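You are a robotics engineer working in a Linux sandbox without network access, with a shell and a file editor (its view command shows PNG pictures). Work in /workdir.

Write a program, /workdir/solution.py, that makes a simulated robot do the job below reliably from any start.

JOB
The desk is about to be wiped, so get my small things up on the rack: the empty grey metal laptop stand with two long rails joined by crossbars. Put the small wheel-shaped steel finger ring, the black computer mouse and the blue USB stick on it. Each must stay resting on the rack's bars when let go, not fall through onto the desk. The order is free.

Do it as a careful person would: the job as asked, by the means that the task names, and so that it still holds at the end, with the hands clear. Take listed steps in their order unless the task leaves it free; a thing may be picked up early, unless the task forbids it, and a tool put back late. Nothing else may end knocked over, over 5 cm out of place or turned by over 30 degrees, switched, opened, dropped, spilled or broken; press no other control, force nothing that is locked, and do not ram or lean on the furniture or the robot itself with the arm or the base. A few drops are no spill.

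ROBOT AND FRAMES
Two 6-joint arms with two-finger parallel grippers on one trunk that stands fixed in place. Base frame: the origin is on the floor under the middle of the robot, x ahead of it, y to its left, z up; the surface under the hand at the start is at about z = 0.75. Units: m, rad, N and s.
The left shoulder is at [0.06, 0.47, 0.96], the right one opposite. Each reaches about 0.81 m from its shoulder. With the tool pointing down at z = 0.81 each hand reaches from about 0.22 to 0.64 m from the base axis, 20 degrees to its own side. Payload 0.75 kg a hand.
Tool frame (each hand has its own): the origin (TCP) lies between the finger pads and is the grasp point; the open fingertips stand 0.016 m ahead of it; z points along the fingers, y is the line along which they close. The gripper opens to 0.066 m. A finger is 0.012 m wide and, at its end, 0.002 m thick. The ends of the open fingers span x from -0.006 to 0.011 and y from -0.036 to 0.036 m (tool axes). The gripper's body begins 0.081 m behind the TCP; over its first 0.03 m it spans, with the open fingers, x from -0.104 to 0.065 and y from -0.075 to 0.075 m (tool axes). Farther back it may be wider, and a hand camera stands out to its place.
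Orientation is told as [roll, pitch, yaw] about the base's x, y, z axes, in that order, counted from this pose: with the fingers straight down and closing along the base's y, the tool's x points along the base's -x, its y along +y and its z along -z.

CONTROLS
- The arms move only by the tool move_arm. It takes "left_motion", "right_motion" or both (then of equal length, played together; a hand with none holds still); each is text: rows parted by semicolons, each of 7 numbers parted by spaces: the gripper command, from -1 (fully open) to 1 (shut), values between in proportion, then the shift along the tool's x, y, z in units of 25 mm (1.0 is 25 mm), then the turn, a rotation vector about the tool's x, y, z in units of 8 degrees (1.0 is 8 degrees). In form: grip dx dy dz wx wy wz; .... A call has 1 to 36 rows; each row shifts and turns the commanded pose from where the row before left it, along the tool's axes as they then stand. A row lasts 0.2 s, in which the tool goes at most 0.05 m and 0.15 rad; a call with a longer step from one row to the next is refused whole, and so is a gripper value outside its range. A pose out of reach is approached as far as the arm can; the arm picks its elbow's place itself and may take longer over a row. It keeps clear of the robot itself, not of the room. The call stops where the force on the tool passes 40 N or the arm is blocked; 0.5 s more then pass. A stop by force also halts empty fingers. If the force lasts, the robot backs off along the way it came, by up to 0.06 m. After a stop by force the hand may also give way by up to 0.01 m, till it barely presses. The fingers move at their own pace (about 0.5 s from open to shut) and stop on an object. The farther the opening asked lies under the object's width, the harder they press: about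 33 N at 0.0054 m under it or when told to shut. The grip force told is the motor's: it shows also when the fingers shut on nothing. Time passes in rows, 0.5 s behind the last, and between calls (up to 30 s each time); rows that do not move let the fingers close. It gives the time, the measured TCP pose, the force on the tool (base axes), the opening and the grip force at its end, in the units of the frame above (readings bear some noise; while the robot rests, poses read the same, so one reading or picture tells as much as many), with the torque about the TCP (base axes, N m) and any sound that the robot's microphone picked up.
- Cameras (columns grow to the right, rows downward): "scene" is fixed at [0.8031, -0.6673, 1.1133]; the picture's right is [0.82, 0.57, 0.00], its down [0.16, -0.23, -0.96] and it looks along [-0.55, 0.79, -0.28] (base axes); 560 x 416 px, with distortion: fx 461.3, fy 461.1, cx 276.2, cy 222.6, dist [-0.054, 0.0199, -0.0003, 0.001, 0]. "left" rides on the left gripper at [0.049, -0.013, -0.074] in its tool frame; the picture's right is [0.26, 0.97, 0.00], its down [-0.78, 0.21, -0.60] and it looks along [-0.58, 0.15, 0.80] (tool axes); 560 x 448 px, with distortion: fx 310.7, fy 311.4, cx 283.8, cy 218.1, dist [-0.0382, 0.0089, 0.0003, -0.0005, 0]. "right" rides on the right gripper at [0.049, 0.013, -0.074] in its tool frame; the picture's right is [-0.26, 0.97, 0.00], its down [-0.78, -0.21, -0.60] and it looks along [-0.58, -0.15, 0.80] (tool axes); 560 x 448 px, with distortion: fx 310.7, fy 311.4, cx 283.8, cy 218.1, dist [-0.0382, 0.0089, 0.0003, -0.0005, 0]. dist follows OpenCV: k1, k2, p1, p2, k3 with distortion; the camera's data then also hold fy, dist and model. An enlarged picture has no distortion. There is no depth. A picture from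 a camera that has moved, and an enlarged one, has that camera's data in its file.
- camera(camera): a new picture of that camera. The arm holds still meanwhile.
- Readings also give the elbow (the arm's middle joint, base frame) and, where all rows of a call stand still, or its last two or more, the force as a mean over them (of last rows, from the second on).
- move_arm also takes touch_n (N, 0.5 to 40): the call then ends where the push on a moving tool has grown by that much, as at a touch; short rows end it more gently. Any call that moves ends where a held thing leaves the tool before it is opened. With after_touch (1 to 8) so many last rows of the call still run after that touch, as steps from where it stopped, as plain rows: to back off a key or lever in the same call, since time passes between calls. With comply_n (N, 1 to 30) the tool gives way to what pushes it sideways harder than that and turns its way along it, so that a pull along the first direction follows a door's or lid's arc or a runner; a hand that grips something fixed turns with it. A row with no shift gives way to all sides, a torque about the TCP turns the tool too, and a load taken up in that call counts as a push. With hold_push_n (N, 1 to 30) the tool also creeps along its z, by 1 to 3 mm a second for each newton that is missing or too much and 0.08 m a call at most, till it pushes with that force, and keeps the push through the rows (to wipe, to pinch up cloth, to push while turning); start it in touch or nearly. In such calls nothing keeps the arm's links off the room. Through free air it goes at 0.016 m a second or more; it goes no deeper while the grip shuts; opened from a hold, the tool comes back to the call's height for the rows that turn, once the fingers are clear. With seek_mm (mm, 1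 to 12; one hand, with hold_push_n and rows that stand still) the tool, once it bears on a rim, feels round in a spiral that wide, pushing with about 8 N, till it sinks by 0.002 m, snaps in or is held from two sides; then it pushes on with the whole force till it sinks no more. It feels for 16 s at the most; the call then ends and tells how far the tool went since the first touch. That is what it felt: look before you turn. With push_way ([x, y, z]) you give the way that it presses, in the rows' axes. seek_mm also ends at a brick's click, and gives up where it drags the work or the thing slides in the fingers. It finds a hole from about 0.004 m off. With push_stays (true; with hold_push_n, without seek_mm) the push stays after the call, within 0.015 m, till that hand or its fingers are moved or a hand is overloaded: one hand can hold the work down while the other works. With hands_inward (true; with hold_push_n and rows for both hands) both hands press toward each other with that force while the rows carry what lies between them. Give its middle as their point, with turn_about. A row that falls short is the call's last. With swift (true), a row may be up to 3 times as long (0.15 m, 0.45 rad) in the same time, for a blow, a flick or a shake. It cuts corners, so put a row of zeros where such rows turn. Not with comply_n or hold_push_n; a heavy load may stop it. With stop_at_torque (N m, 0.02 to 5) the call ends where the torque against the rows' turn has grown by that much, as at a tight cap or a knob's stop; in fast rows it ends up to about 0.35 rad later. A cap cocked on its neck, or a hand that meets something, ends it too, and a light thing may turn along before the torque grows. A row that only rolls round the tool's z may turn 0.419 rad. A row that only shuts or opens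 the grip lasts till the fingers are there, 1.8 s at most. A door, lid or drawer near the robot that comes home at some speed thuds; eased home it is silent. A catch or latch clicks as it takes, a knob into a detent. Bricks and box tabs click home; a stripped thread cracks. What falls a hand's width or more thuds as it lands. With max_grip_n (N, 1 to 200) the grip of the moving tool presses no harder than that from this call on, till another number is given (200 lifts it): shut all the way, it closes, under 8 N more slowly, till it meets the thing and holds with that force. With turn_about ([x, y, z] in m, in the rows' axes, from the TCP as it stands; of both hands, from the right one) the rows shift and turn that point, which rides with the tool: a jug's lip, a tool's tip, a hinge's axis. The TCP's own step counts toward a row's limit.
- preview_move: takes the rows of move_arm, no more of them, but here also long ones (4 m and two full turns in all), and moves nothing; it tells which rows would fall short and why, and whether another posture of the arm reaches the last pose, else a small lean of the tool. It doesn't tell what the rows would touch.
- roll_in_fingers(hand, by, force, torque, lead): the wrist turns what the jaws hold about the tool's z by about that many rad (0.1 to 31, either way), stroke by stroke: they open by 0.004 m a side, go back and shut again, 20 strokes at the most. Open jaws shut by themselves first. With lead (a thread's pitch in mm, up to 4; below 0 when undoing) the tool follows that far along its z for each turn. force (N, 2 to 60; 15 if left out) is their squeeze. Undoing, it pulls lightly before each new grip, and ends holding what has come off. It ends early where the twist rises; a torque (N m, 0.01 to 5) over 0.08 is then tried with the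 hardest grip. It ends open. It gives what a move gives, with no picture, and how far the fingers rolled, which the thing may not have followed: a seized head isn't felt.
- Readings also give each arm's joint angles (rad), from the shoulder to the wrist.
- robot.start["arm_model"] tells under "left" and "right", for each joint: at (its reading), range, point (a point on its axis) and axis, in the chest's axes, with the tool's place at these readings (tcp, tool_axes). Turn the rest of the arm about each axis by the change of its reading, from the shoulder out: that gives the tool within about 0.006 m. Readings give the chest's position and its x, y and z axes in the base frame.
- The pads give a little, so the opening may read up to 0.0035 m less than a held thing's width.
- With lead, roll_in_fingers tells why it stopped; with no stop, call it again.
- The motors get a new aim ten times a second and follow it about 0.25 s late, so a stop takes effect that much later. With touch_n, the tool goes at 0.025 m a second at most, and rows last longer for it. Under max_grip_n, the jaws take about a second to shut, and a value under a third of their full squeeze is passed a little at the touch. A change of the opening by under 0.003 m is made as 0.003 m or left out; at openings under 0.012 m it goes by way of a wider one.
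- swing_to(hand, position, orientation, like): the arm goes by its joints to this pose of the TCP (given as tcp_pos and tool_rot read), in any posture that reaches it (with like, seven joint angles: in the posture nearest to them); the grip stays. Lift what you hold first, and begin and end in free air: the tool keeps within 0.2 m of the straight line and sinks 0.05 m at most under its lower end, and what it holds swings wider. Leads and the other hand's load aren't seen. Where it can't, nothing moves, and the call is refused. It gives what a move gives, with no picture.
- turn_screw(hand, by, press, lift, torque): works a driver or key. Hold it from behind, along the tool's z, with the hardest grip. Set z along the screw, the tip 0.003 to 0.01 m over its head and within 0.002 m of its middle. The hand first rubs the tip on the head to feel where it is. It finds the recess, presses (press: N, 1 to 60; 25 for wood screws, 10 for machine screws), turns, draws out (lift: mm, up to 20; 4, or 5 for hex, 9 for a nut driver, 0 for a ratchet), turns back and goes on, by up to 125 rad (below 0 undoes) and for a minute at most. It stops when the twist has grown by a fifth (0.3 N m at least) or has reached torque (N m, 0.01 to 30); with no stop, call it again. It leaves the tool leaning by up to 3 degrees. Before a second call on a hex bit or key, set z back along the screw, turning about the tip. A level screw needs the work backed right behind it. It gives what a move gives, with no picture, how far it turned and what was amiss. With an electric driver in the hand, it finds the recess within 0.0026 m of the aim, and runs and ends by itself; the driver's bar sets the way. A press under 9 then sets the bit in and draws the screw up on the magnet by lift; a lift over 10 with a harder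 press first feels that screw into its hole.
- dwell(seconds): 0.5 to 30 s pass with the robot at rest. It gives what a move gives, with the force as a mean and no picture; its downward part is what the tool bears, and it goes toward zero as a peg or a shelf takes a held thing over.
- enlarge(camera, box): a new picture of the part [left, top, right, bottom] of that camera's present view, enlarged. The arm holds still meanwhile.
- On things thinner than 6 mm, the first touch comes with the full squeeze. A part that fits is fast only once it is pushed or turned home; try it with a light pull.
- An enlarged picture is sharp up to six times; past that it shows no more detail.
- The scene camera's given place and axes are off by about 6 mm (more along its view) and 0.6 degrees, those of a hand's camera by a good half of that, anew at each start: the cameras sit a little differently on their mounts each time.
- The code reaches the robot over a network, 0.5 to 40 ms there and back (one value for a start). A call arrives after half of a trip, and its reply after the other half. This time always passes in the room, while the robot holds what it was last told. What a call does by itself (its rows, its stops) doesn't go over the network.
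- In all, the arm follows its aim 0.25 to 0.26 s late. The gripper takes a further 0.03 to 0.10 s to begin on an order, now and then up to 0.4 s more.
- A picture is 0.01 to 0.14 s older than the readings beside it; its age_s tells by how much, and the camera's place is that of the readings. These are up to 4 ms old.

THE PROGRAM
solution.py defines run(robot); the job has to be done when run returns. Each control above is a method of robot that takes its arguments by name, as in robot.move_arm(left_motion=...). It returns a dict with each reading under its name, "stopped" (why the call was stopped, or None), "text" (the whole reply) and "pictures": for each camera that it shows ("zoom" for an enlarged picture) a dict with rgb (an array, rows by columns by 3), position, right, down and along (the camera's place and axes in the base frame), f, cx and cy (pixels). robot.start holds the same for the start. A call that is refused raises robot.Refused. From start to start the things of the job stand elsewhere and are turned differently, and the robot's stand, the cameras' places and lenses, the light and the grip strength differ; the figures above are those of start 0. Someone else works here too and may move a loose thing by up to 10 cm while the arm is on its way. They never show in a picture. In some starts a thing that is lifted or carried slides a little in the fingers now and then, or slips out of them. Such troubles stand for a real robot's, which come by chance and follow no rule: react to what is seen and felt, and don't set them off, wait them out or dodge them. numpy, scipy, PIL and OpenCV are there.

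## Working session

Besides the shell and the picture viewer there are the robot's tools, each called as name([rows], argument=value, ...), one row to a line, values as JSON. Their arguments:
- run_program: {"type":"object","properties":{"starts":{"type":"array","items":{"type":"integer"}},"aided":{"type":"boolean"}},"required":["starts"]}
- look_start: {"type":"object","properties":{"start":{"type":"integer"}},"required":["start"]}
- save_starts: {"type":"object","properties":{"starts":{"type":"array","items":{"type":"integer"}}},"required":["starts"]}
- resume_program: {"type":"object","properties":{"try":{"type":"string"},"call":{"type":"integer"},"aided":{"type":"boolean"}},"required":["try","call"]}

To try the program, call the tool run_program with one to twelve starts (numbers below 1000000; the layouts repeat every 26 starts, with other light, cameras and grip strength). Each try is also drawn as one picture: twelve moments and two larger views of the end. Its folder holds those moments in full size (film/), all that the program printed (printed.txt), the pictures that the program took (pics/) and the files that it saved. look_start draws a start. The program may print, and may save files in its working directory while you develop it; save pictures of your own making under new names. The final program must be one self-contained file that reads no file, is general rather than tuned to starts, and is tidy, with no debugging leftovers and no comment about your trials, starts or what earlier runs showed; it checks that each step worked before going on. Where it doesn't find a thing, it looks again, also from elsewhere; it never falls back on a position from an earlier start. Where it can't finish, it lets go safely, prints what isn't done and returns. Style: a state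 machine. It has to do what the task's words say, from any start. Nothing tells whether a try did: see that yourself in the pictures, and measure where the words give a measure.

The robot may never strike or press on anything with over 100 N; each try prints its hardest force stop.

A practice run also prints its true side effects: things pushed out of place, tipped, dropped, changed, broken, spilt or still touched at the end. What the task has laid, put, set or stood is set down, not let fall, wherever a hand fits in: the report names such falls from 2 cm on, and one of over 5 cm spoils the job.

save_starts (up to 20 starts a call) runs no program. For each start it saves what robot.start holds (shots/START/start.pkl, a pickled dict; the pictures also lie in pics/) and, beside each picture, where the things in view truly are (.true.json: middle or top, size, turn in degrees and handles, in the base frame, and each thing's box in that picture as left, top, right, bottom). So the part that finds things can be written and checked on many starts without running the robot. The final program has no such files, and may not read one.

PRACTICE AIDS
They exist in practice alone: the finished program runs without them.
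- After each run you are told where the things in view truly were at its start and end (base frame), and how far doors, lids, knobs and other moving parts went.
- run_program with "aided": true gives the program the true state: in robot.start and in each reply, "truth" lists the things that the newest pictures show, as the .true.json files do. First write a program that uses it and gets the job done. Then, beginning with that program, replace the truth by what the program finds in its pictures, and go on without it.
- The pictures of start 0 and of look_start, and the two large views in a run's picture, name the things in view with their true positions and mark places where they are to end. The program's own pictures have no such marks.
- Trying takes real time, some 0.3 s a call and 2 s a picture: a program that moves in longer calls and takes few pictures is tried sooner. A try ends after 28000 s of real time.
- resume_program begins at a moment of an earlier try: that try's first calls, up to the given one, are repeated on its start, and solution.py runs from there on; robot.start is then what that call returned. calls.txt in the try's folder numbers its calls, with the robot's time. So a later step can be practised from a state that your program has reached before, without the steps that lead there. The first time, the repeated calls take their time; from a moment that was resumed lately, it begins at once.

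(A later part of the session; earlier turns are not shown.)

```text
truly, at the start (base frame, m): steel finger ring middle [0.36, 0.343, 0.754], turned -74.0 degrees; laptop stand middle [0.381, 0.03, 0.766], turned -90.0 degrees; computer mouse middle [0.631, 0.199, 0.772], turned -73.0 degrees; usb stick middle [0.334, -0.3, 0.754], turned -152.0 degrees; grey felt coaster middle [0.48, -0.17, 0.752], turned -90.0 degrees; forward-arrow key middle [0.56, 0.303, 0.778], slid to -0.0 (shut 0.0, open 0.004); earbud case lid middle [0.548, 0.076, 0.774], turned to -0.0 degrees (shut 0.0, open 105.0); down-arrow key middle [0.56, 0.325, 0.778], slid to -0.0 (shut 0.0, open 0.004); page-down key middle [0.579, 0.303, 0.78], slid to -0.0 (shut 0.0, open 0.004); earbud case middle [0.548, 0.076, 0.761], turned -85.0 degrees; back-arrow key middle [0.56, 0.344, 0.778], slid to -0.0 (shut 0.0, open 0.004); up-arrow key middle [0.579, 0.325, 0.78], slid to -0.0 (shut 0.0, open 0.004); page-up key middle [0.598, 0.303, 0.781], slid to -0.0 (shut 0.0, open 0.004); second control key middle [0.56, 0.363, 0.778], slid to -0.0 (shut 0.0, open 0.004); second shift key middle [0.579, 0.352, 0.78], slid to -0.0 (shut 0.0, open 0.004); function key middle [0.56, 0.382, 0.778], slid to -0.0 (shut 0.0, open 0.004)
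truly, at the end (base frame, m): steel finger ring middle [0.32, 0.104, 0.768], turned -73.0 degrees; laptop stand middle [0.381, 0.03, 0.766], turned -90.0 degrees; computer mouse middle [0.416, 0.032, 0.787], turned -89.0 degrees; usb stick middle [0.336, -0.041, 0.77], turned -180.0 degrees; wooden wrist rest middle [0.493, 0.45, 0.762], turned -90.0 degrees; function key middle [0.56, 0.382, 0.778], slid to -0.0 (shut 0.0, open 0.004); second alt key middle [0.56, 0.402, 0.778], slid to -0.0 (shut 0.0, open 0.004); second control key middle [0.56, 0.363, 0.778], slid to -0.0 (shut 0.0, open 0.004); back-arrow key middle [0.56, 0.344, 0.778], slid to -0.0 (shut 0.0, open 0.004); down-arrow key middle [0.56, 0.325, 0.778], slid to -0.0 (shut 0.0, open 0.004); forward-arrow key middle [0.56, 0.303, 0.778], slid to -0.0 (shut 0.0, open 0.004); space bar middle [0.56, 0.471, 0.778], slid to -0.0 (shut 0.0, open 0.004); slash key middle [0.579, 0.378, 0.78], slid to -0.0 (shut 0.0, open 0.004); full-stop key middle [0.579, 0.397, 0.78], slid to -0.0 (shut 0.0, open 0.004); second shift key middle [0.579, 0.352, 0.78], slid to -0.0 (shut 0.0, open 0.004); comma key middle [0.579, 0.416, 0.78], slid to -0.0 (shut 0.0, open 0.004)
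truly, parts that move: forward-arrow key slides from 0 (shut) to 4 (open) mm: -0 at the start, -0 to -0 on the way, -0 at the end; earbud case lid turns from 0 (shut) to 105 (open) degrees: -0 at the start, -0 to -0 on the way, -0 at the end; down-arrow key slides from 0 (shut) to 4 (open) mm: -0 at the start, -0 to -0 on the way, -0 at the end; page-down key slides from 0 (shut) to 4 (open) mm: -0 at the start, -0 to -0 on the way, -0 at the end; back-arrow key slides from 0 (shut) to 4 (open) mm: -0 at the start, -0 to -0 on the way, -0 at the end; up-arrow key slides from 0 (shut) to 4 (open) mm: -0 at the start, -0 to -0 on the way, -0 at the end; page-up key slides from 0 (shut) to 4 (open) mm: -0 at the start, -0 to -0 on the way, -0 at the end; second control key slides from 0 (shut) to 4 (open) mm: -0 at the start, -0 to -0 on the way, -0 at the end
The mouse is on the rack.
The USB stick is on the rack.
The ring is on the rack.

start 134: the program ran to its end; ended at 279 s after 218 calls; force stops 0; side effects: none; picture: runs/023_start134/film.png
truly, at the start (base frame, m): steel finger ring middle [0.281, 0.107, 0.754], turned -2.0 degrees; laptop stand middle [0.381, -0.02, 0.766], turned -90.0 degrees; computer mouse middle [0.631, 0.149, 0.772], turned -73.0 degrees; usb stick middle [0.306, -0.285, 0.754], turned -9.0 degrees; grey felt coaster middle [0.48, -0.22, 0.752], turned -90.0 degrees; earbud case lid middle [0.548, 0.026, 0.774], turned to -0.0 degrees (shut 0.0, open 105.0); earbud case middle [0.548, 0.026, 0.761], turned -85.0 degrees; forward-arrow key middle [0.56, 0.253, 0.778], slid to -0.0 (shut 0.0, open 0.004); down-arrow key middle [0.56, 0.275, 0.778], slid to -0.0 (shut 0.0, open 0.004); page-down key middle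 [0.579, 0.253, 0.78], slid to -0.0 (shut 0.0, open 0.004); back-arrow key middle [0.56, 0.294, 0.778], slid to -0.0 (shut 0.0, open 0.004); up-arrow key middle [0.579, 0.275, 0.78], slid to -0.0 (shut 0.0, open 0.004); page-up key middle [0.598, 0.253, 0.781], slid to -0.0 (shut 0.0, open 0.004); mouse back button middle [0.633, 0.174, 0.774], slid to -0.0 (shut 0.0, open 0.001); second control key middle [0.56, 0.313, 0.778], slid to -0.0 (shut 0.0, open 0.004); second shift key middle [0.579, 0.301, 0.78], slid to -0.0 (shut 0.0, open 0.004)
truly, at the end (base frame, m): steel finger ring middle [0.32, 0.05, 0.768], turned -64.0 degrees; laptop stand middle [0.38, -0.02, 0.766], turned -90.0 degrees; computer mouse middle [0.414, -0.022, 0.787], turned -91.0 degrees; usb stick middle [0.335, -0.091, 0.77], turned 0.0 degrees; wooden wrist rest middle [0.494, 0.4, 0.762], turned -90.0 degrees; grey felt coaster middle [0.48, -0.22, 0.752], turned -90.0 degrees; second alt key middle [0.56, 0.351, 0.778], slid to -0.0 (shut 0.0, open 0.004); space bar middle [0.56, 0.42, 0.778], slid to -0.0 (shut 0.0, open 0.004); function key middle [0.56, 0.332, 0.778], slid to -0.0 (shut 0.0, open 0.004); second control key middle [0.56, 0.313, 0.778], slid to -0.0 (shut 0.0, open 0.004); back-arrow key middle [0.56, 0.294, 0.778], slid to -0.0 (shut 0.0, open 0.004); m key middle [0.579, 0.385, 0.78], slid to -0.0 (shut 0.0, open 0.004); comma key middle [0.579, 0.366, 0.78], slid to -0.0 (shut 0.0, open 0.004); n key middle [0.579, 0.404, 0.78], slid to -0.0 (shut 0.0, open 0.004); down-arrow key middle [0.56, 0.275, 0.778], slid to -0.0 (shut 0.0, open 0.004); full-stop key middle [0.579, 0.347, 0.78], slid to -0.0 (shut 0.0, open 0.004)
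truly, parts that move: earbud case lid turns from 0 (shut) to 105 (open) degrees: -0 at the start, -0 to -0 on the way, -0 at the end; forward-arrow key slides from 0 (shut) to 4 (open) mm: -0 at the start, -0 to -0 on the way, -0 at the end; down-arrow key slides from 0 (shut) to 4 (open) mm: -0 at the start, -0 to -0 on the way, -0 at the end; page-down key slides from 0 (shut) to 4 (open) mm: -0 at the start, -0 to -0 on the way, -0 at the end; back-arrow key slides from 0 (shut) to 4 (open) mm: -0 at the start, -0 to -0 on the way, -0 at the end; up-arrow key slides from 0 (shut) to 4 (open) mm: -0 at the start, -0 to -0 on the way, -0 at the end; page-up key slides from 0 (shut) to 4 (open) mm: -0 at the start, -0 to -0 on the way, -0 at the end; mouse back button slides from 0 (shut) to 1 (open) mm: -0 at the start, -0 to -0 on the way, -0 at the end
The mouse is on the rack.
The USB stick is on the rack.
The ring is on the rack.

start 135: the program ran to its end; ended at 276 s after 219 calls; force stops 0; side effects: none; picture: runs/023_start135/film.png
truly, at the start (base frame, m): steel finger ring middle [0.32, 0.261, 0.754], turned 172.0 degrees; laptop stand middle [0.355, 0.034, 0.766], turned -104.0 degrees; computer mouse middle [0.631, 0.199, 0.772], turned -73.0 degrees; usb stick middle [0.375, -0.223, 0.754], turned 33.0 degrees; second control key middle [0.56, 0.363, 0.778], slid to -0.0 (shut 0.0, open 0.004); back-arrow key middle [0.56, 0.344, 0.778], slid to -0.0 (shut 0.0, open 0.004); function key middle [0.56, 0.382, 0.778], slid to -0.0 (shut 0.0, open 0.004); down-arrow key middle [0.56, 0.325, 0.778], slid to -0.0 (shut 0.0, open 0.004); second alt key middle [0.56, 0.402, 0.778], slid to -0.0 (shut 0.0, open 0.004);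 forward-arrow key middle [0.56, 0.303, 0.778], slid to -0.0 (shut 0.0, open 0.004); second shift key middle [0.579, 0.352, 0.78], slid to -0.0 (shut 0.0, open 0.004); grey felt coaster middle [0.48, -0.17, 0.752], turned -90.0 degrees; slash key middle [0.579, 0.378, 0.78], slid to -0.0 (shut 0.0, open 0.004); up-arrow key middle [0.579, 0.325, 0.78], slid to -0.0 (shut 0.0, open 0.004); wooden wrist rest middle [0.493, 0.45, 0.762], turned -90.0 degrees; full-stop key middle [0.579, 0.397, 0.78], slid to -0.0 (shut 0.0, open 0.004)
truly, at the end (base frame, m): steel finger ring middle [0.314, 0.119, 0.771], turned 158.0 degrees; laptop stand middle [0.355, 0.034, 0.766], turned -104.0 degrees; computer mouse middle [0.387, 0.025, 0.786], turned -105.0 degrees; usb stick middle [0.292, -0.026, 0.769], turned -14.0 degrees; wooden wrist rest middle [0.493, 0.45, 0.762], turned -90.0 degrees; function key middle [0.56, 0.382, 0.778], slid to -0.0 (shut 0.0, open 0.004); second alt key middle [0.56, 0.402, 0.778], slid to -0.0 (shut 0.0, open 0.004); second control key middle [0.56, 0.363, 0.778], slid to -0.0 (shut 0.0, open 0.004); back-arrow key middle [0.56, 0.344, 0.778], slid to -0.0 (shut 0.0, open 0.004); down-arrow key middle [0.56, 0.325, 0.778], slid to -0.0 (shut 0.0, open 0.004); forward-arrow key middle [0.56, 0.303, 0.778], slid to -0.0 (shut 0.0, open 0.004); space bar middle [0.56, 0.471, 0.778], slid to -0.0 (shut 0.0, open 0.004); slash key middle [0.579, 0.378, 0.78], slid to -0.0 (shut 0.0, open 0.004); full-stop key middle [0.579, 0.397, 0.78], slid to -0.0 (shut 0.0, open 0.004); second shift key middle [0.579, 0.352, 0.78], slid to -0.0 (shut 0.0, open 0.004); comma key middle [0.579, 0.416, 0.78], slid to -0.0 (shut 0.0, open 0.004)
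truly, parts that move: second control key slides from 0 (shut) to 4 (open) mm: -0 at the start, -0 to -0 on the way, -0 at the end; back-arrow key slides from 0 (shut) to 4 (open) mm: -0 at the start, -0 to -0 on the way, -0 at the end; function key slides from 0 (shut) to 4 (open) mm: -0 at the start, -0 to -0 on the way, -0 at the end; down-arrow key slides from 0 (shut) to 4 (open) mm: -0 at the start, -0 to -0 on the way, -0 at the end; second alt key slides from 0 (shut) to 4 (open) mm: -0 at the start, -0 to -0 on the way, -0 at the end; forward-arrow key slides from 0 (shut) to 4 (open) mm: -0 at the start, -0 to -0 on the way, -0 at the end; second shift key slides from 0 (shut) to 4 (open) mm: -0 at the start, -0 to -0 on the way, -0 at the end; slash key slides from 0 (shut) to 4 (open) mm: -0 at the start, -0 to -0 on the way, -0 at the end
The mouse is on the rack.
The USB stick is on the rack.
The ring is on the rack.

start 136: the program ran to its end; ended at 276 s after 216 calls; force stops 0; side effects: none; picture: runs/023_start136/film.png
truly, at the start (base frame, m): steel finger ring middle [0.347, 0.24, 0.754], turned -121.0 degrees; laptop stand middle [0.381, 0.03, 0.766], turned -90.0 degrees; computer mouse middle [0.617, 0.233, 0.772], turned 89.0 degrees; usb stick middle [0.333, -0.218, 0.754], turned 9.0 degrees; forward-arrow key middle [0.56, 0.303, 0.778], slid to -0.0 (shut 0.0, open 0.004); main mouse button middle [0.583, 0.219, 0.775], slid to -0.0 (shut 0.0, open 0.001); mouse wheel middle [0.586, 0.233, 0.775], turned to -0.0 degrees (shut 0.0, open 360.0); second mouse button middle [0.584, 0.248, 0.775], slid to -0.0 (shut 0.0, open 0.001); down-arrow key middle [0.56, 0.325, 0.778], slid to -0.0 (shut 0.0, open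 0.004); page-down key middle [0.579, 0.303, 0.78], slid to -0.0 (shut 0.0, open 0.004); mouse forward button middle [0.591, 0.21, 0.77], slid to -0.0 (shut 0.0, open 0.001); back-arrow key middle [0.56, 0.344, 0.778], slid to -0.0 (shut 0.0, open 0.004); up-arrow key middle [0.579, 0.325, 0.78], slid to -0.0 (shut 0.0, open 0.004); mouse back button middle [0.607, 0.21, 0.774], slid to -0.0 (shut 0.0, open 0.001); page-up key middle [0.598, 0.303, 0.781], slid to -0.0 (shut 0.0, open 0.004); second control key middle [0.56, 0.363, 0.778], slid to -0.0 (shut 0.0, open 0.004)
truly, at the end (base frame, m): steel finger ring middle [0.321, 0.1, 0.768], turned -120.0 degrees; laptop stand middle [0.381, 0.03, 0.766], turned -90.0 degrees; computer mouse middle [0.419, 0.03, 0.787], turned 90.0 degrees; usb stick middle [0.333, -0.038, 0.77], turned 0.0 degrees; wooden wrist rest middle [0.493, 0.45, 0.762], turned -90.0 degrees; function key middle [0.56, 0.382, 0.778], slid to -0.0 (shut 0.0, open 0.004); second control key middle [0.56, 0.363, 0.778], slid to -0.0 (shut 0.0, open 0.004); second alt key middle [0.56, 0.402, 0.778], slid to -0.0 (shut 0.0, open 0.004); back-arrow key middle [0.56, 0.344, 0.778], slid to -0.0 (shut 0.0, open 0.004); down-arrow key middle [0.56, 0.325, 0.778], slid to -0.0 (shut 0.0, open 0.004); forward-arrow key middle [0.56, 0.303, 0.778], slid to -0.0 (shut 0.0, open 0.004); space bar middle [0.56, 0.471, 0.778], slid to -0.0 (shut 0.0, open 0.004); slash key middle [0.579, 0.378, 0.78], slid to -0.0 (shut 0.0, open 0.004); full-stop key middle [0.579, 0.397, 0.78], slid to -0.0 (shut 0.0, open 0.004); second shift key middle [0.579, 0.352, 0.78], slid to -0.0 (shut 0.0, open 0.004); comma key middle [0.579, 0.416, 0.78], slid to -0.0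 (shut 0.0, open 0.004)
truly, parts that move: forward-arrow key slides from 0 (shut) to 4 (open) mm: -0 at the start, -0 to -0 on the way, -0 at the end; main mouse button slides from 0 (shut) to 1 (open) mm: -0 at the start, -0 to -0 on the way, -0 at the end; mouse wheel turns from 0 (shut) to 360 (open) degrees: -0 at the start, -0 to -0 on the way, 0 at the end; second mouse button slides from 0 (shut) to 1 (open) mm: -0 at the start, -0 to -0 on the way, -0 at the end; down-arrow key slides from 0 (shut) to 4 (open) mm: -0 at the start, -0 to -0 on the way, -0 at the end; page-down key slides from 0 (shut) to 4 (open) mm: -0 at the start, -0 to -0 on the way, -0 at the end; mouse forward button slides from 0 (shut) to 1 (open) mm: -0 at the start, -0 to -0 on the way, -0 at the end; back-arrow key slides from 0 (shut) to 4 (open) mm: -0 at the start, -0 to -0 on the way, -0 at the end
The mouse is on the rack.
The USB stick is on the rack.
The ring is on the rack.

start 137: the program ran to its end; ended at 323 s after 251 calls; force stops 0; side effects: none; picture: runs/023_start137/film.png
truly, at the start (base frame, m): steel finger ring middle [0.293, 0.17, 0.754], turned 132.0 degrees; laptop stand middle [0.431, -0.02, 0.766], turned -90.0 degrees; computer mouse middle [0.681, 0.149, 0.772], turned -73.0 degrees; usb stick middle [0.401, -0.293, 0.754], turned -89.0 degrees; forward-arrow key middle [0.61, 0.253, 0.778], slid to -0.0 (shut 0.0, open 0.004); grey felt coaster middle [0.53, -0.22, 0.752], turned -90.0 degrees; down-arrow key middle [0.61, 0.275, 0.778], slid to -0.0 (shut 0.0, open 0.004); back-arrow key middle [0.61, 0.294, 0.778], slid to -0.0 (shut 0.0, open 0.004); page-down key middle [0.629, 0.253, 0.78], slid to -0.0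 (shut 0.0, open 0.004); up-arrow key middle [0.629, 0.275, 0.78], slid to -0.0 (shut 0.0, open 0.004); second control key middle [0.61, 0.313, 0.778], slid to -0.0 (shut 0.0, open 0.004); earbud case lid middle [0.598, 0.026, 0.774], turned to -0.0 degrees (shut 0.0, open 105.0); page-up key middle [0.648, 0.253, 0.781], slid to -0.0 (shut 0.0, open 0.004); function key middle [0.61, 0.332, 0.778], slid to -0.0 (shut 0.0, open 0.004); second shift key middle [0.629, 0.301, 0.78], slid to -0.0 (shut 0.0, open 0.004); earbud case middle [0.598, 0.026, 0.761], turned -85.0 degrees
truly, at the end (base frame, m): steel finger ring middle [0.371, 0.05, 0.768], turned 133.0 degrees; laptop stand middle [0.431, -0.02, 0.766], turned -90.0 degrees; computer mouse middle [0.465, -0.021, 0.787], turned -90.0 degrees; usb stick middle [0.385, -0.09, 0.77], turned 0.0 degrees; wooden wrist rest middle [0.544, 0.4, 0.762], turned -90.0 degrees; phone charging plug middle [0.464, 0.591, 0.753], turned -98.0 degrees; grey felt coaster middle [0.53, -0.22, 0.752], turned -90.0 degrees; second alt key middle [0.61, 0.351, 0.778], slid to -0.0 (shut 0.0, open 0.004); space bar middle [0.61, 0.42, 0.778], slid to -0.0 (shut 0.0, open 0.004); function key middle [0.61, 0.332, 0.778], slid to -0.0 (shut 0.0, open 0.004); second control key middle [0.61, 0.313, 0.778], slid to -0.0 (shut 0.0, open 0.004); back-arrow key middle [0.61, 0.294, 0.778], slid to -0.0 (shut 0.0, open 0.004); down-arrow key middle [0.61, 0.275, 0.778], slid to -0.0 (shut 0.0, open 0.004); m key middle [0.629, 0.385, 0.78], slid to -0.0 (shut 0.0, open 0.004); comma key middle [0.629, 0.366, 0.78], slid to -0.0 (shut 0.0, open 0.004); full-stop key middle [0.629, 0.347, 0.78], slid to -0.0 (shut 0.0, open 0.004)
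truly, parts that move: forward-arrow key slides from 0 (shut) to 4 (open) mm: -0 at the start, -0 to -0 on the way, -0 at the end; down-arrow key slides from 0 (shut) to 4 (open) mm: -0 at the start, -0 to -0 on the way, -0 at the end; back-arrow key slides from 0 (shut) to 4 (open) mm: -0 at the start, -0 to -0 on the way, -0 at the end; page-down key slides from 0 (shut) to 4 (open) mm: -0 at the start, -0 to -0 on the way, -0 at the end; up-arrow key slides from 0 (shut) to 4 (open) mm: -0 at the start, -0 to -0 on the way, -0 at the end; second control key slides from 0 (shut) to 4 (open) mm: -0 at the start, -0 to -0 on the way, -0 at the end; earbud case lid turns from 0 (shut) to 105 (open) degrees: -0 at the start, -0 to -0 on the way, -0 at the end; page-up key slides from 0 (shut) to 4 (open) mm: -0 at the start, -0 to -0 on the way, -0 at the end
CARRY: the left arm stopped: stopped in row 12 (left hand): the held thing left the tool; the commanded pose is now the measured one
The mouse is on the rack.
The USB stick is on the rack.
The ring is on the rack.

start 138: the program ran to its end; ended at 325 s after 267 calls; force stops 0; side effects: none; picture: runs/023_start138/film.png
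truly, at the start (base frame, m): steel finger ring middle [0.355, 0.374, 0.754], turned 87.0 degrees; laptop stand middle [0.431, 0.08, 0.766], turned -90.0 degrees; computer mouse middle [0.681, 0.249, 0.772], turned -73.0 degrees; usb stick middle [0.37, -0.109, 0.754], turned 175.0 degrees; grey felt coaster middle [0.53, -0.12, 0.752], turned -90.0 degrees; earbud case lid middle [0.598, 0.126, 0.774], turned to -0.0 degrees (shut 0.0, open 105.0); earbud case middle [0.598, 0.126, 0.761], turned -85.0 degrees; forward-arrow key middle [0.61, 0.353, 0.778], slid to -0.0 (shut 0.0, open 0.004); down-arrow key middle [0.61, 0.375, 0.778], slid to -0.0 (shut 0.0, open 0.004); back-arrow key middle [0.61, 0.394, 0.778], slid to -0.0 (shut 0.0, open 0.004); wooden wrist rest middle [0.544, 0.5, 0.762], turned -90.0 degrees; second control key middle [0.61, 0.413, 0.778], slid to -0.0 (shut 0.0, open 0.004); function key middle [0.61, 0.432, 0.778], slid to -0.0 (shut 0.0, open 0.004); page-down key middle [0.629, 0.353, 0.78], slid to -0.0 (shut 0.0, open 0.004); up-arrow key middle [0.629, 0.375, 0.78], slid to -0.0 (shut 0.0, open 0.004); second alt key middle [0.61, 0.451, 0.778], slid to -0.0 (shut 0.0, open 0.004)
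truly, at the end (base frame, m): steel finger ring middle [0.37, 0.151, 0.768], turned 84.0 degrees; laptop stand middle [0.431, 0.08, 0.766], turned -90.0 degrees; computer mouse middle [0.464, 0.079, 0.787], turned -90.0 degrees; usb stick middle [0.386, 0.006, 0.77], turned -179.0 degrees; wooden wrist rest middle [0.544, 0.5, 0.762], turned -90.0 degrees; down-arrow key middle [0.61, 0.375, 0.778], slid to -0.0 (shut 0.0, open 0.004); back-arrow key middle [0.61, 0.394, 0.778], slid to -0.0 (shut 0.0, open 0.004); forward-arrow key middle [0.61, 0.353, 0.778], slid to -0.0 (shut 0.0, open 0.004); second control key middle [0.61, 0.413, 0.778], slid to -0.0 (shut 0.0, open 0.004); function key middle [0.61, 0.432, 0.778], slid to -0.0 (shut 0.0, open 0.004); mouse back button middle [0.473, 0.102, 0.79], slid to -0.0 (shut 0.0, open 0.001); second alt key middle [0.61, 0.451, 0.778], slid to -0.0 (shut 0.0, open 0.004); up-arrow key middle [0.629, 0.375, 0.78], slid to -0.0 (shut 0.0, open 0.004); second shift key middle [0.629, 0.401, 0.78], slid to -0.0 (shut 0.0, open 0.004); mouse forward button middle [0.489, 0.102, 0.787], slid to -0.0 (shut 0.0, open 0.001); page-down key middle [0.629, 0.353, 0.78], slid to -0.0 (shut 0.0, open 0.004)
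truly, parts that move: earbud case lid turns from 0 (shut) to 105 (open) degrees: -0 at the start, -0 to -0 on the way, -0 at the end; forward-arrow key slides from 0 (shut) to 4 (open) mm: -0 at the start, -0 to -0 on the way, -0 at the end; down-arrow key slides from 0 (shut) to 4 (open) mm: -0 at the start, -0 to -0 on the way, -0 at the end; back-arrow key slides from 0 (shut) to 4 (open) mm: -0 at the start, -0 to -0 on the way, -0 at the end; second control key slides from 0 (shut) to 4 (open) mm: -0 at the start, -0 to -0 on the way, -0 at the end; function key slides from 0 (shut) to 4 (open) mm: -0 at the start, -0 to -0 on the way, -0 at the end; page-down key slides from 0 (shut) to 4 (open) mm: -0 at the start, -0 to -0 on the way, -0 at the end; up-arrow key slides from 0 (shut) to 4 (open) mm: -0 at the start, -0 to -0 on the way, -0 at the end
APPROACH: the ring is not where it was
The mouse is on the rack.
The USB stick is on the rack.
The ring is on the rack.

start 139: the program ran to its end; ended at 309 s after 247 calls; force stops 0; side effects: none; picture: runs/023_start139/film.png
truly, at the start (base frame, m): steel finger ring middle [0.336, 0.05, 0.754], turned 19.0 degrees; laptop stand middle [0.425, -0.111, 0.766], turned -89.0 degrees; computer mouse middle [0.657, 0.129, 0.772], turned 88.0 degrees; usb stick middle [0.31, -0.293, 0.754], turned 78.0 degrees; grey felt coaster middle [0.53, -0.27, 0.752], turned -90.0 degrees; forward-arrow key middle [0.61, 0.203, 0.778], slid to -0.0 (shut 0.0, open 0.004); main mouse button middle [0.623, 0.116, 0.775], slid to -0.0 (shut 0.0, open 0.001); mouse wheel middle [0.626, 0.13, 0.775], turned to -0.0 degrees (shut 0.0, open 360.0); second mouse button middle [0.625, 0.144,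 0.775], slid to -0.0 (shut 0.0, open 0.001); earbud case lid middle [0.598, -0.024, 0.774], turned to -0.0 degrees (shut 0.0, open 105.0); down-arrow key middle [0.61, 0.225, 0.778], slid to -0.0 (shut 0.0, open 0.004); mouse forward button middle [0.63, 0.106, 0.77], slid to -0.0 (shut 0.0, open 0.001); back-arrow key middle [0.61, 0.244, 0.778], slid to -0.0 (shut 0.0, open 0.004); page-down key middle [0.629, 0.203, 0.78], slid to -0.0 (shut 0.0, open 0.004); earbud case middle [0.598, -0.024, 0.761], turned -85.0 degrees; mouse back button middle [0.646, 0.106, 0.774], slid to -0.0 (shut 0.0, open 0.001)
truly, at the end (base frame, m): steel finger ring middle [0.362, -0.044, 0.768], turned -10.0 degrees; laptop stand middle [0.425, -0.11, 0.766], turned -89.0 degrees; computer mouse middle [0.462, -0.053, 0.789], turned 77.0 degrees; usb stick middle [0.378, -0.181, 0.77], turned 1.0 degrees; phone charging plug middle [0.464, 0.541, 0.753], turned -98.0 degrees; wooden wrist rest middle [0.544, 0.35, 0.762], turned -90.0 degrees; grey felt coaster middle [0.53, -0.27, 0.752], turned -90.0 degrees; space bar middle [0.61, 0.37, 0.778], slid to -0.0 (shut 0.0, open 0.004); second alt key middle [0.61, 0.301, 0.778], slid to -0.0 (shut 0.0, open 0.004); menu key middle [0.61, 0.466, 0.778], slid to -0.0 (shut 0.0, open 0.004); function key middle [0.61, 0.282, 0.778], slid to -0.0 (shut 0.0, open 0.004); control key middle [0.61, 0.49, 0.778], slid to -0.0 (shut 0.0, open 0.004); mouse forward button middle [0.432, -0.07, 0.785], slid to -0.0 (shut 0.0, open 0.001); second control key middle [0.61, 0.263, 0.778], slid to -0.0 (shut 0.0, open 0.004); comma key middle [0.629, 0.316, 0.78], slid to -0.0 (shut 0.0, open 0.004); main mouse button middle [0.427, -0.059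, 0.789], slid to -0.0 (shut 0.0, open 0.001)
truly, parts that move: forward-arrow key slides from 0 (shut) to 4 (open) mm: -0 at the start, -0 to -0 on the way, -0 at the end; main mouse button slides from 0 (shut) to 1 (open) mm: -0 at the start, -0 to -0 on the way, -0 at the end; mouse wheel turns from 0 (shut) to 360 (open) degrees: -0 at the start, -0 to -0 on the way, -0 at the end; second mouse button slides from 0 (shut) to 1 (open) mm: -0 at the start, -0 to -0 on the way, -0 at the end; earbud case lid turns from 0 (shut) to 105 (open) degrees: -0 at the start, -0 to -0 on the way, -0 at the end; down-arrow key slides from 0 (shut) to 4 (open) mm: -0 at the start, -0 to -0 on the way, -0 at the end; mouse forward button slides from 0 (shut) to 1 (open) mm: -0 at the start, -0 to -0 on the way, -0 at the end; back-arrow key slides from 0 (shut) to 4 (open) mm: -0 at the start, -0 to -0 on the way, -0 at the end
GRASP: the left hand cannot reach [0.651 0.128 0.772]
The mouse is on the rack.
The USB stick is on the rack.
The ring is on the rack.

start 140: the program ran to its end; ended at 283 s after 218 calls; force stops 0; side effects: none; picture: runs/023_start140/film.png
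truly, at the start (base frame, m): steel finger ring middle [0.269, 0.252, 0.754], turned 52.0 degrees; laptop stand middle [0.354, 0.072, 0.766], turned -86.0 degrees; computer mouse middle [0.631, 0.199, 0.772], turned -73.0 degrees; usb stick middle [0.306, -0.3, 0.754], turned -116.0 degrees; grey felt coaster middle [0.48, -0.17, 0.752], turned -90.0 degrees; forward-arrow key middle [0.56, 0.303, 0.778], slid to -0.0 (shut 0.0, open 0.004); down-arrow key middle [0.56, 0.325, 0.778], slid to -0.0 (shut 0.0, open 0.004); back-arrow key middle [0.56, 0.344, 0.778], slid to -0.0 (shut 0.0, open 0.004); second control key middle [0.56, 0.363, 0.778], slid to -0.0 (shut 0.0, open 0.004); page-down key middle [0.579, 0.303, 0.78], slid to -0.0 (shut 0.0, open 0.004); up-arrow key middle [0.579, 0.325, 0.78], slid to -0.0 (shut 0.0, open 0.004); function key middle [0.56, 0.382, 0.778], slid to -0.0 (shut 0.0, open 0.004); second shift key middle [0.579, 0.352, 0.78], slid to -0.0 (shut 0.0, open 0.004); second alt key middle [0.56, 0.402, 0.778], slid to -0.0 (shut 0.0, open 0.004); wooden wrist rest middle [0.493, 0.45, 0.762], turned -90.0 degrees; page-up key middle [0.598, 0.303, 0.781], slid to -0.0 (shut 0.0, open 0.004)
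truly, at the end (base frame, m): steel finger ring middle [0.289, 0.138, 0.768], turned 55.0 degrees; laptop stand middle [0.354, 0.072, 0.766], turned -86.0 degrees; computer mouse middle [0.387, 0.075, 0.787], turned -87.0 degrees; usb stick middle [0.315, -0.002, 0.77], turned -176.0 degrees; wooden wrist rest middle [0.493, 0.45, 0.762], turned -90.0 degrees; function key middle [0.56, 0.382, 0.778], slid to -0.0 (shut 0.0, open 0.004); second control key middle [0.56, 0.363, 0.778], slid to -0.0 (shut 0.0, open 0.004); second alt key middle [0.56, 0.402, 0.778], slid to -0.0 (shut 0.0, open 0.004); back-arrow key middle [0.56, 0.344, 0.778], slid to -0.0 (shut 0.0, open 0.004); down-arrow key middle [0.56, 0.325, 0.778], slid to -0.0 (shut 0.0, open 0.004); forward-arrow key middle [0.56, 0.303, 0.778], slid to -0.0 (shut 0.0, open 0.004); space bar middle [0.56, 0.471, 0.778], slid to -0.0 (shut 0.0, open 0.004); full-stop key middle [0.579, 0.397, 0.78], slid to -0.0 (shut 0.0, open 0.004); second shift key middle [0.579, 0.352, 0.78], slid to -0.0 (shut 0.0, open 0.004); comma key middle [0.579, 0.416, 0.78], slid to -0.0 (shut 0.0, open 0.004); up-arrow key middle [0.579, 0.325, 0.78], slid to -0.0 (shut 0.0, open 0.004)
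truly, parts that move: forward-arrow key slides from 0 (shut) to 4 (open) mm: -0 at the start, -0 to -0 on the way, -0 at the end; down-arrow key slides from 0 (shut) to 4 (open) mm: -0 at the start, -0 to -0 on the way, -0 at the end; back-arrow key slides from 0 (shut) to 4 (open) mm: -0 at the start, -0 to -0 on the way, -0 at the end; second control key slides from 0 (shut) to 4 (open) mm: -0 at the start, -0 to -0 on the way, -0 at the end; page-down key slides from 0 (shut) to 4 (open) mm: -0 at the start, -0 to -0 on the way, -0 at the end; up-arrow key slides from 0 (shut) to 4 (open) mm: -0 at the start, -0 to -0 on the way, -0 at the end; function key slides from 0 (shut) to 4 (open) mm: -0 at the start, -0 to -0 on the way, -0 at the end; second shift key slides from 0 (shut) to 4 (open) mm: -0 at the start, -0 to -0 on the way, -0 at the end
The mouse is on the rack.
The USB stick is on the rack.
The ring is on the rack.

start 141: the program ran to its end; ended at 302 s after 239 calls; force stops 0; side effects: none; picture: runs/023_start141/film.png
truly, at the start (base frame, m): steel finger ring middle [0.309, 0.161, 0.754], turned 169.0 degrees; laptop stand middle [0.341, -0.045, 0.766], turned -92.0 degrees; computer mouse middle [0.631, 0.099, 0.772], turned -73.0 degrees; usb stick middle [0.372, -0.314, 0.754], turned -11.0 degrees; forward-arrow key middle [0.56, 0.203, 0.778], slid to -0.0 (shut 0.0, open 0.004); down-arrow key middle [0.56, 0.225, 0.778], slid to -0.0 (shut 0.0, open 0.004); back-arrow key middle [0.56, 0.244, 0.778], slid to -0.0 (shut 0.0, open 0.004); page-down key middle [0.579, 0.203, 0.78], slid to -0.0 (shut 0.0, open 0.004); second control key middle [0.56, 0.263, 0.778], slid to -0.0 (shut 0.0, open 0.004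); up-arrow key middle [0.579, 0.225, 0.78], slid to -0.0 (shut 0.0, open 0.004); function key middle [0.56, 0.282, 0.778], slid to -0.0 (shut 0.0, open 0.004); second shift key middle [0.579, 0.251, 0.78], slid to -0.0 (shut 0.0, open 0.004); page-up key middle [0.598, 0.203, 0.781], slid to -0.0 (shut 0.0, open 0.004); earbud case lid middle [0.548, -0.024, 0.774], turned to -0.0 degrees (shut 0.0, open 105.0); second alt key middle [0.56, 0.301, 0.778], slid to -0.0 (shut 0.0, open 0.004); wooden wrist rest middle [0.494, 0.35, 0.762], turned -90.0 degrees
truly, at the end (base frame, m): steel finger ring middle [0.283, 0.028, 0.768], turned -146.0 degrees; laptop stand middle [0.341, -0.045, 0.766], turned -92.0 degrees; computer mouse middle [0.375, -0.047, 0.787], turned -92.0 degrees; usb stick middle [0.294, -0.115, 0.769], turned -1.0 degrees; wooden wrist rest middle [0.494, 0.35, 0.762], turned -90.0 degrees; phone charging plug middle [0.414, 0.541, 0.753], turned -98.0 degrees; grey felt coaster middle [0.48, -0.27, 0.752], turned -90.0 degrees; space bar middle [0.56, 0.37, 0.778], slid to -0.0 (shut 0.0, open 0.004); alt key middle [0.56, 0.442, 0.778], slid to -0.0 (shut 0.0, open 0.004); second alt key middle [0.56, 0.301, 0.778], slid to -0.0 (shut 0.0, open 0.004); menu key middle [0.56, 0.466, 0.778], slid to -0.0 (shut 0.0, open 0.004); function key middle [0.56, 0.282, 0.778], slid to -0.0 (shut 0.0, open 0.004); b key middle [0.579, 0.373, 0.78], slid to -0.0 (shut 0.0, open 0.004); v key middle [0.579, 0.392, 0.78], slid to -0.0 (shut 0.0, open 0.004); n key middle [0.579, 0.354, 0.78], slid to -0.0 (shut 0.0, open 0.004); c key middle [0.579, 0.411, 0.78], slid to -0.0 (shut 0.0, open 0.004)
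truly, parts that move: forward-arrow key slides from 0 (shut) to 4 (open) mm: -0 at the start, -0 to -0 on the way, -0 at the end; down-arrow key slides from 0 (shut) to 4 (open) mm: -0 at the start, -0 to -0 on the way, -0 at the end; back-arrow key slides from 0 (shut) to 4 (open) mm: -0 at the start, -0 to -0 on the way, -0 at the end; page-down key slides from 0 (shut) to 4 (open) mm: -0 at the start, -0 to -0 on the way, -0 at the end; second control key slides from 0 (shut) to 4 (open) mm: -0 at the start, -0 to -0 on the way, -0 at the end; up-arrow key slides from 0 (shut) to 4 (open) mm: -0 at the start, -0 to -0 on the way, -0 at the end; function key slides from 0 (shut) to 4 (open) mm: -0 at the start, -0 to -0 on the way, -0 at the end; second shift key slides from 0 (shut) to 4 (open) mm: -0 at the start, -0 to -0 on the way, -0 at the end
APPROACH: the ring is not where it was
The mouse is on the rack.
The USB stick is on the rack.
The ring is on the rack.
```

```bash
cd /workdir && ls runs/023_start137 runs/023_start137/film; grep -n -i -E "left the tool|thud|sound" runs/023_start137/calls.txt | cut -c1-300; wc -l runs/023_start137/calls.txt; sed -n 170,215p runs/023_start137/calls.txt | cut -c1-170
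```

```text
runs/023_start137:
calls.txt
film
film.png
pics
printed.txt
solution.py

runs/023_start137/film:
00_0s.png
01_17s.png
02_34s.png
03_53s.png
04_73s.png
05_119s.png
06_142s.png
07_170s.png
08_204s.png
09_241s.png
10_286s.png
11_323s.png
251 runs/023_start137/calls.txt
170 228.5 s move_arm
171 229.7 s dwell
172 231.5 s move_arm
173 235.8 s move_arm
174 236.9 s dwell
175 236.9 s camera
176 238.5 s move_arm
177 239.7 s move_arm
178 240.8 s move_arm
179 242.0 s move_arm
180 243.3 s move_arm
181 245.3 s move_arm
182 246.7 s move_arm
183 248.5 s move_arm
184 249.5 s dwell
185 249.6 s camera
186 249.6 s enlarge
187 251.4 s move_arm
188 252.4 s dwell
189 252.5 s camera
190 252.5 s enlarge
191 255.6 s move_arm
192 256.8 s move_arm
193 259.4 s move_arm
194 260.5 s dwell
195 260.5 s camera
196 260.6 s enlarge
197 262.4 s move_arm
198 263.4 s dwell
199 263.5 s camera
200 263.5 s enlarge
201 266.5 s move_arm
202 267.7 s move_arm
203 268.7 s dwell
204 268.8 s camera
205 268.8 s enlarge
206 270.5 s move_arm
207 271.5 s dwell
208 271.6 s camera
209 271.6 s enlarge
210 273.1 s move_arm
211 274.4 s move_arm
212 276.4 s move_arm
213 277.6 s dwell
214 279.4 s move_arm
215 281.9 s move_arm
```

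View /workdir/runs/023_start137/film.png

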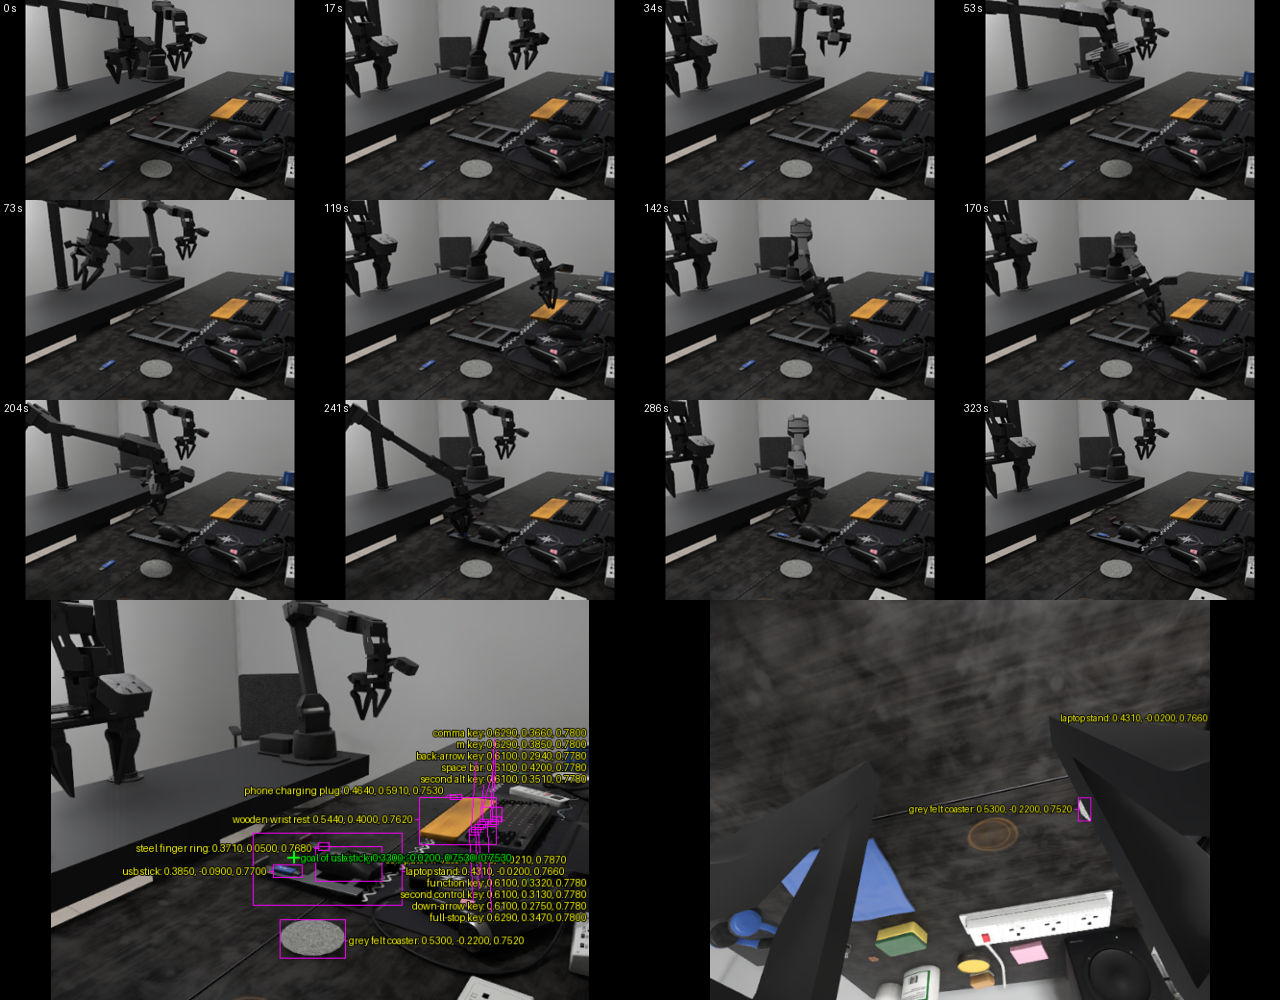

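View /workdir/runs/023_start139/film.png

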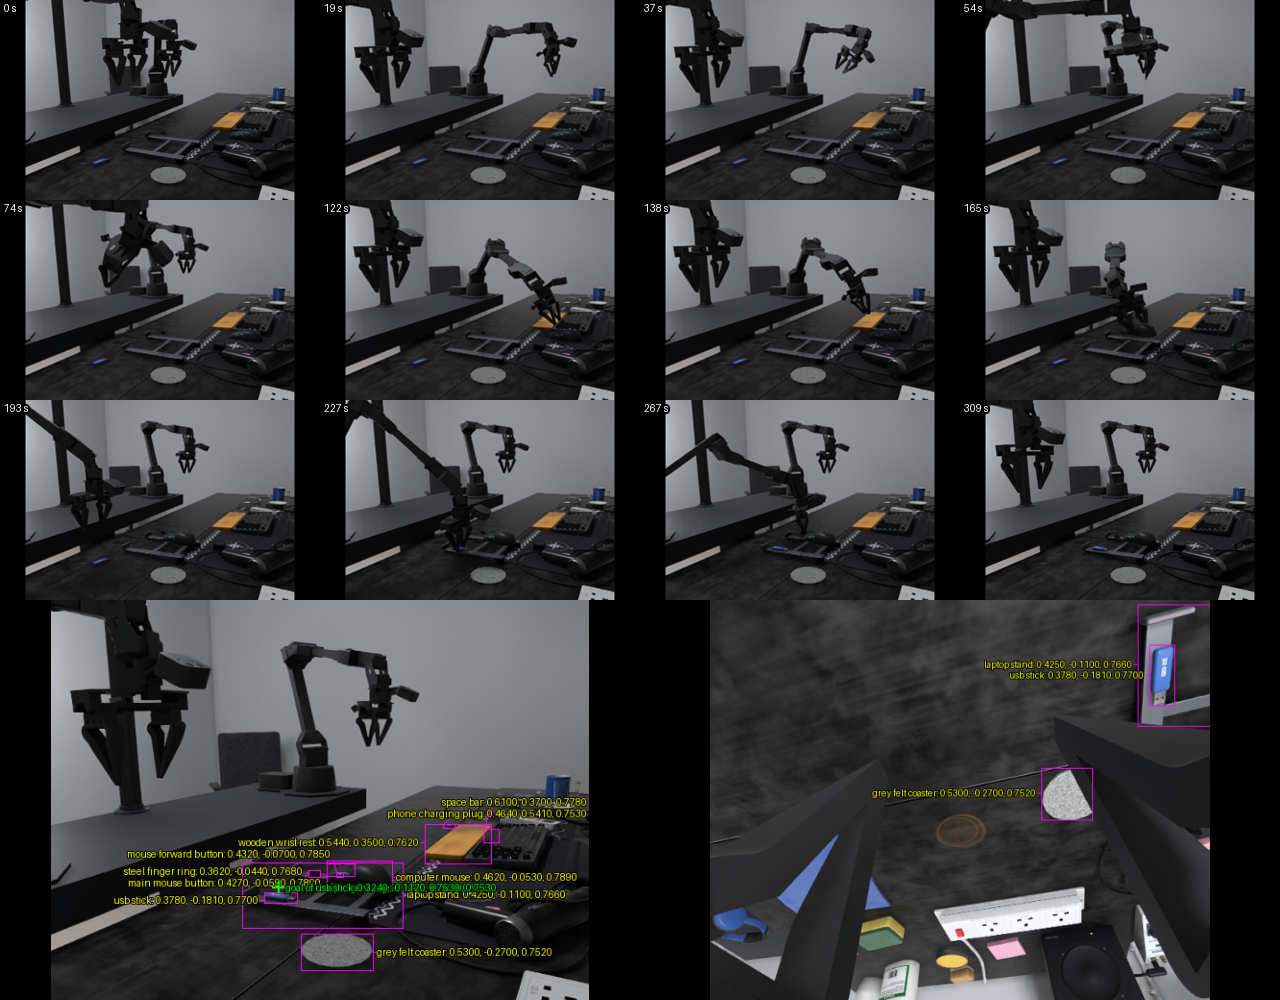

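```bash
cd /workdir && sed -n 62,140p runs/023_start137/calls.txt | awk '{printf "%s %s %s | ", $1,$2,$4} END{print ""}'; ls runs/023_start137/pics | grep png | tr '\n' ' '; cat pics.py
```

```text
62 76.7 move_arm | 63 77.7 dwell | 64 77.7 camera | 65 80.1 move_arm | 66 111.3 move_arm | 67 114.8 move_arm | 68 115.9 dwell | 69 115.9 camera | 70 116.0 enlarge | 71 119.2 move_arm | 72 120.2 dwell | 73 120.2 camera | 74 120.3 enlarge | 75 121.8 move_arm | 76 123.4 move_arm | 77 124.4 dwell | 78 124.5 camera | 79 124.5 enlarge | 80 126.4 move_arm | 81 127.5 move_arm | 82 128.6 dwell | 83 128.6 camera | 84 128.7 enlarge | 85 130.2 move_arm | 86 131.6 move_arm | 87 132.8 move_arm | 88 134.1 move_arm | 89 135.3 dwell | 90 136.9 move_arm | 91 140.3 move_arm | 92 141.6 move_arm | 93 143.4 move_arm | 94 144.8 move_arm | 95 147.2 move_arm | 96 148.2 dwell | 97 148.2 camera | 98 148.3 enlarge | 99 151.3 move_arm | 100 152.3 dwell | 101 152.4 camera | 102 152.4 enlarge | 103 155.0 move_arm | 104 157.0 move_arm | 105 158.0 dwell | 106 158.1 camera | 107 158.1 enlarge | 108 160.3 move_arm | 109 161.4 dwell | 110 161.4 camera | 111 161.5 enlarge | 112 162.9 move_arm | 113 164.3 move_arm | 114 165.3 dwell | 115 165.4 camera | 116 165.4 enlarge | 117 167.3 move_arm | 118 168.5 move_arm | 119 169.6 move_arm | 120 170.7 dwell | 121 170.7 camera | 122 170.7 enlarge | 123 172.2 move_arm | 124 173.6 move_arm | 125 174.9 move_arm | 126 176.1 dwell | 127 177.3 move_arm | 128 179.7 move_arm | 129 180.7 dwell | 130 180.8 camera | 131 182.1 move_arm | 132 183.3 move_arm | 133 184.4 move_arm | 134 185.6 move_arm | 135 187.6 move_arm | 136 188.8 move_arm | 137 192.5 move_arm | 138 193.7 move_arm | 139 197.1 move_arm | 140 198.1 dwell | 
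000_left.png 000_right.png 000_scene.png 006_left.png 010_left.png 013_left.png 017_left.png 020_left.png 024_left.png 028_left.png 031_left.png 035_left.png 038_left.png 045_right.png 048_right.png 052_right.png 055_right.png 059_right.png 062_right.png 066_right.png 069_right.png 073_right.png 077_right.png 083_left.png 084_zoom.png 088_left.png 089_zoom.png 093_left.png 094_zoom.png 099_left.png 100_zoom.png 115_left.png 116_zoom.png 120_left.png 121_zoom.png 125_left.png 126_zoom.png 130_left.png 131_zoom.png 135_left.png 136_zoom.png 142_left.png 143_zoom.png 152_left.png 164_right.png 165_zoom.png 168_right.png 169_zoom.png 174_right.png 175_zoom.png 178_right.png 179_zoom.png 184_right.png 185_zoom.png 190_right.png 191_zoom.png 201_right.png 212_right.png 213_zoom.png 216_right.png 217_zoom.png 223_left.png 224_zoom.png 227_left.png 228_zoom.png 232_left.png 233_zoom.png 237_left.png 238_zoom.png 246_left.png 256_left.png 257_zoom.png 260_left.png 261_zoom.png 267_right.png 268_zoom.png 271_right.png 272_zoom.png 276_right.png 277_zoom.png 281_right.png 282_zoom.png from off import *
d=sys.argv[1];log,arms,views,more,T=load8(d)
lo,hi=(int(sys.argv[2]),int(sys.argv[3])) if len(sys.argv)>3 else (0,9999)
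sc=float(sys.argv[4]) if len(sys.argv)>4 else 0.5
ims=[]
for t,v in more:
    if lo<=int(t.split()[0])<=hi:
        im=cv2.resize(bgr(v),(int(560*sc),int(448*sc)),interpolation=cv2.INTER_AREA);cv2.putText(im,t,(3,14),0,0.45,(0,255,255),1);ims.append(im)
mont(ims,min(len(ims),int(3.01/sc)),'v/a.png')
```

```bash
cd /workdir && python - <<'E'
import cv2,numpy as np
ims=[cv2.imread(f'runs/023_start137/pics/{n}.png') for n in ['099_left','115_left','120_left','142_left']]
ims=[cv2.resize(np.clip(255*(i/255.)**0.7,0,255).astype(np.uint8),(560,448)) for i in ims]
cv2.imwrite('v/a.png',np.vstack([np.hstack(ims[:2]),np.hstack(ims[2:])]))
E
```

```text
(no output)
```

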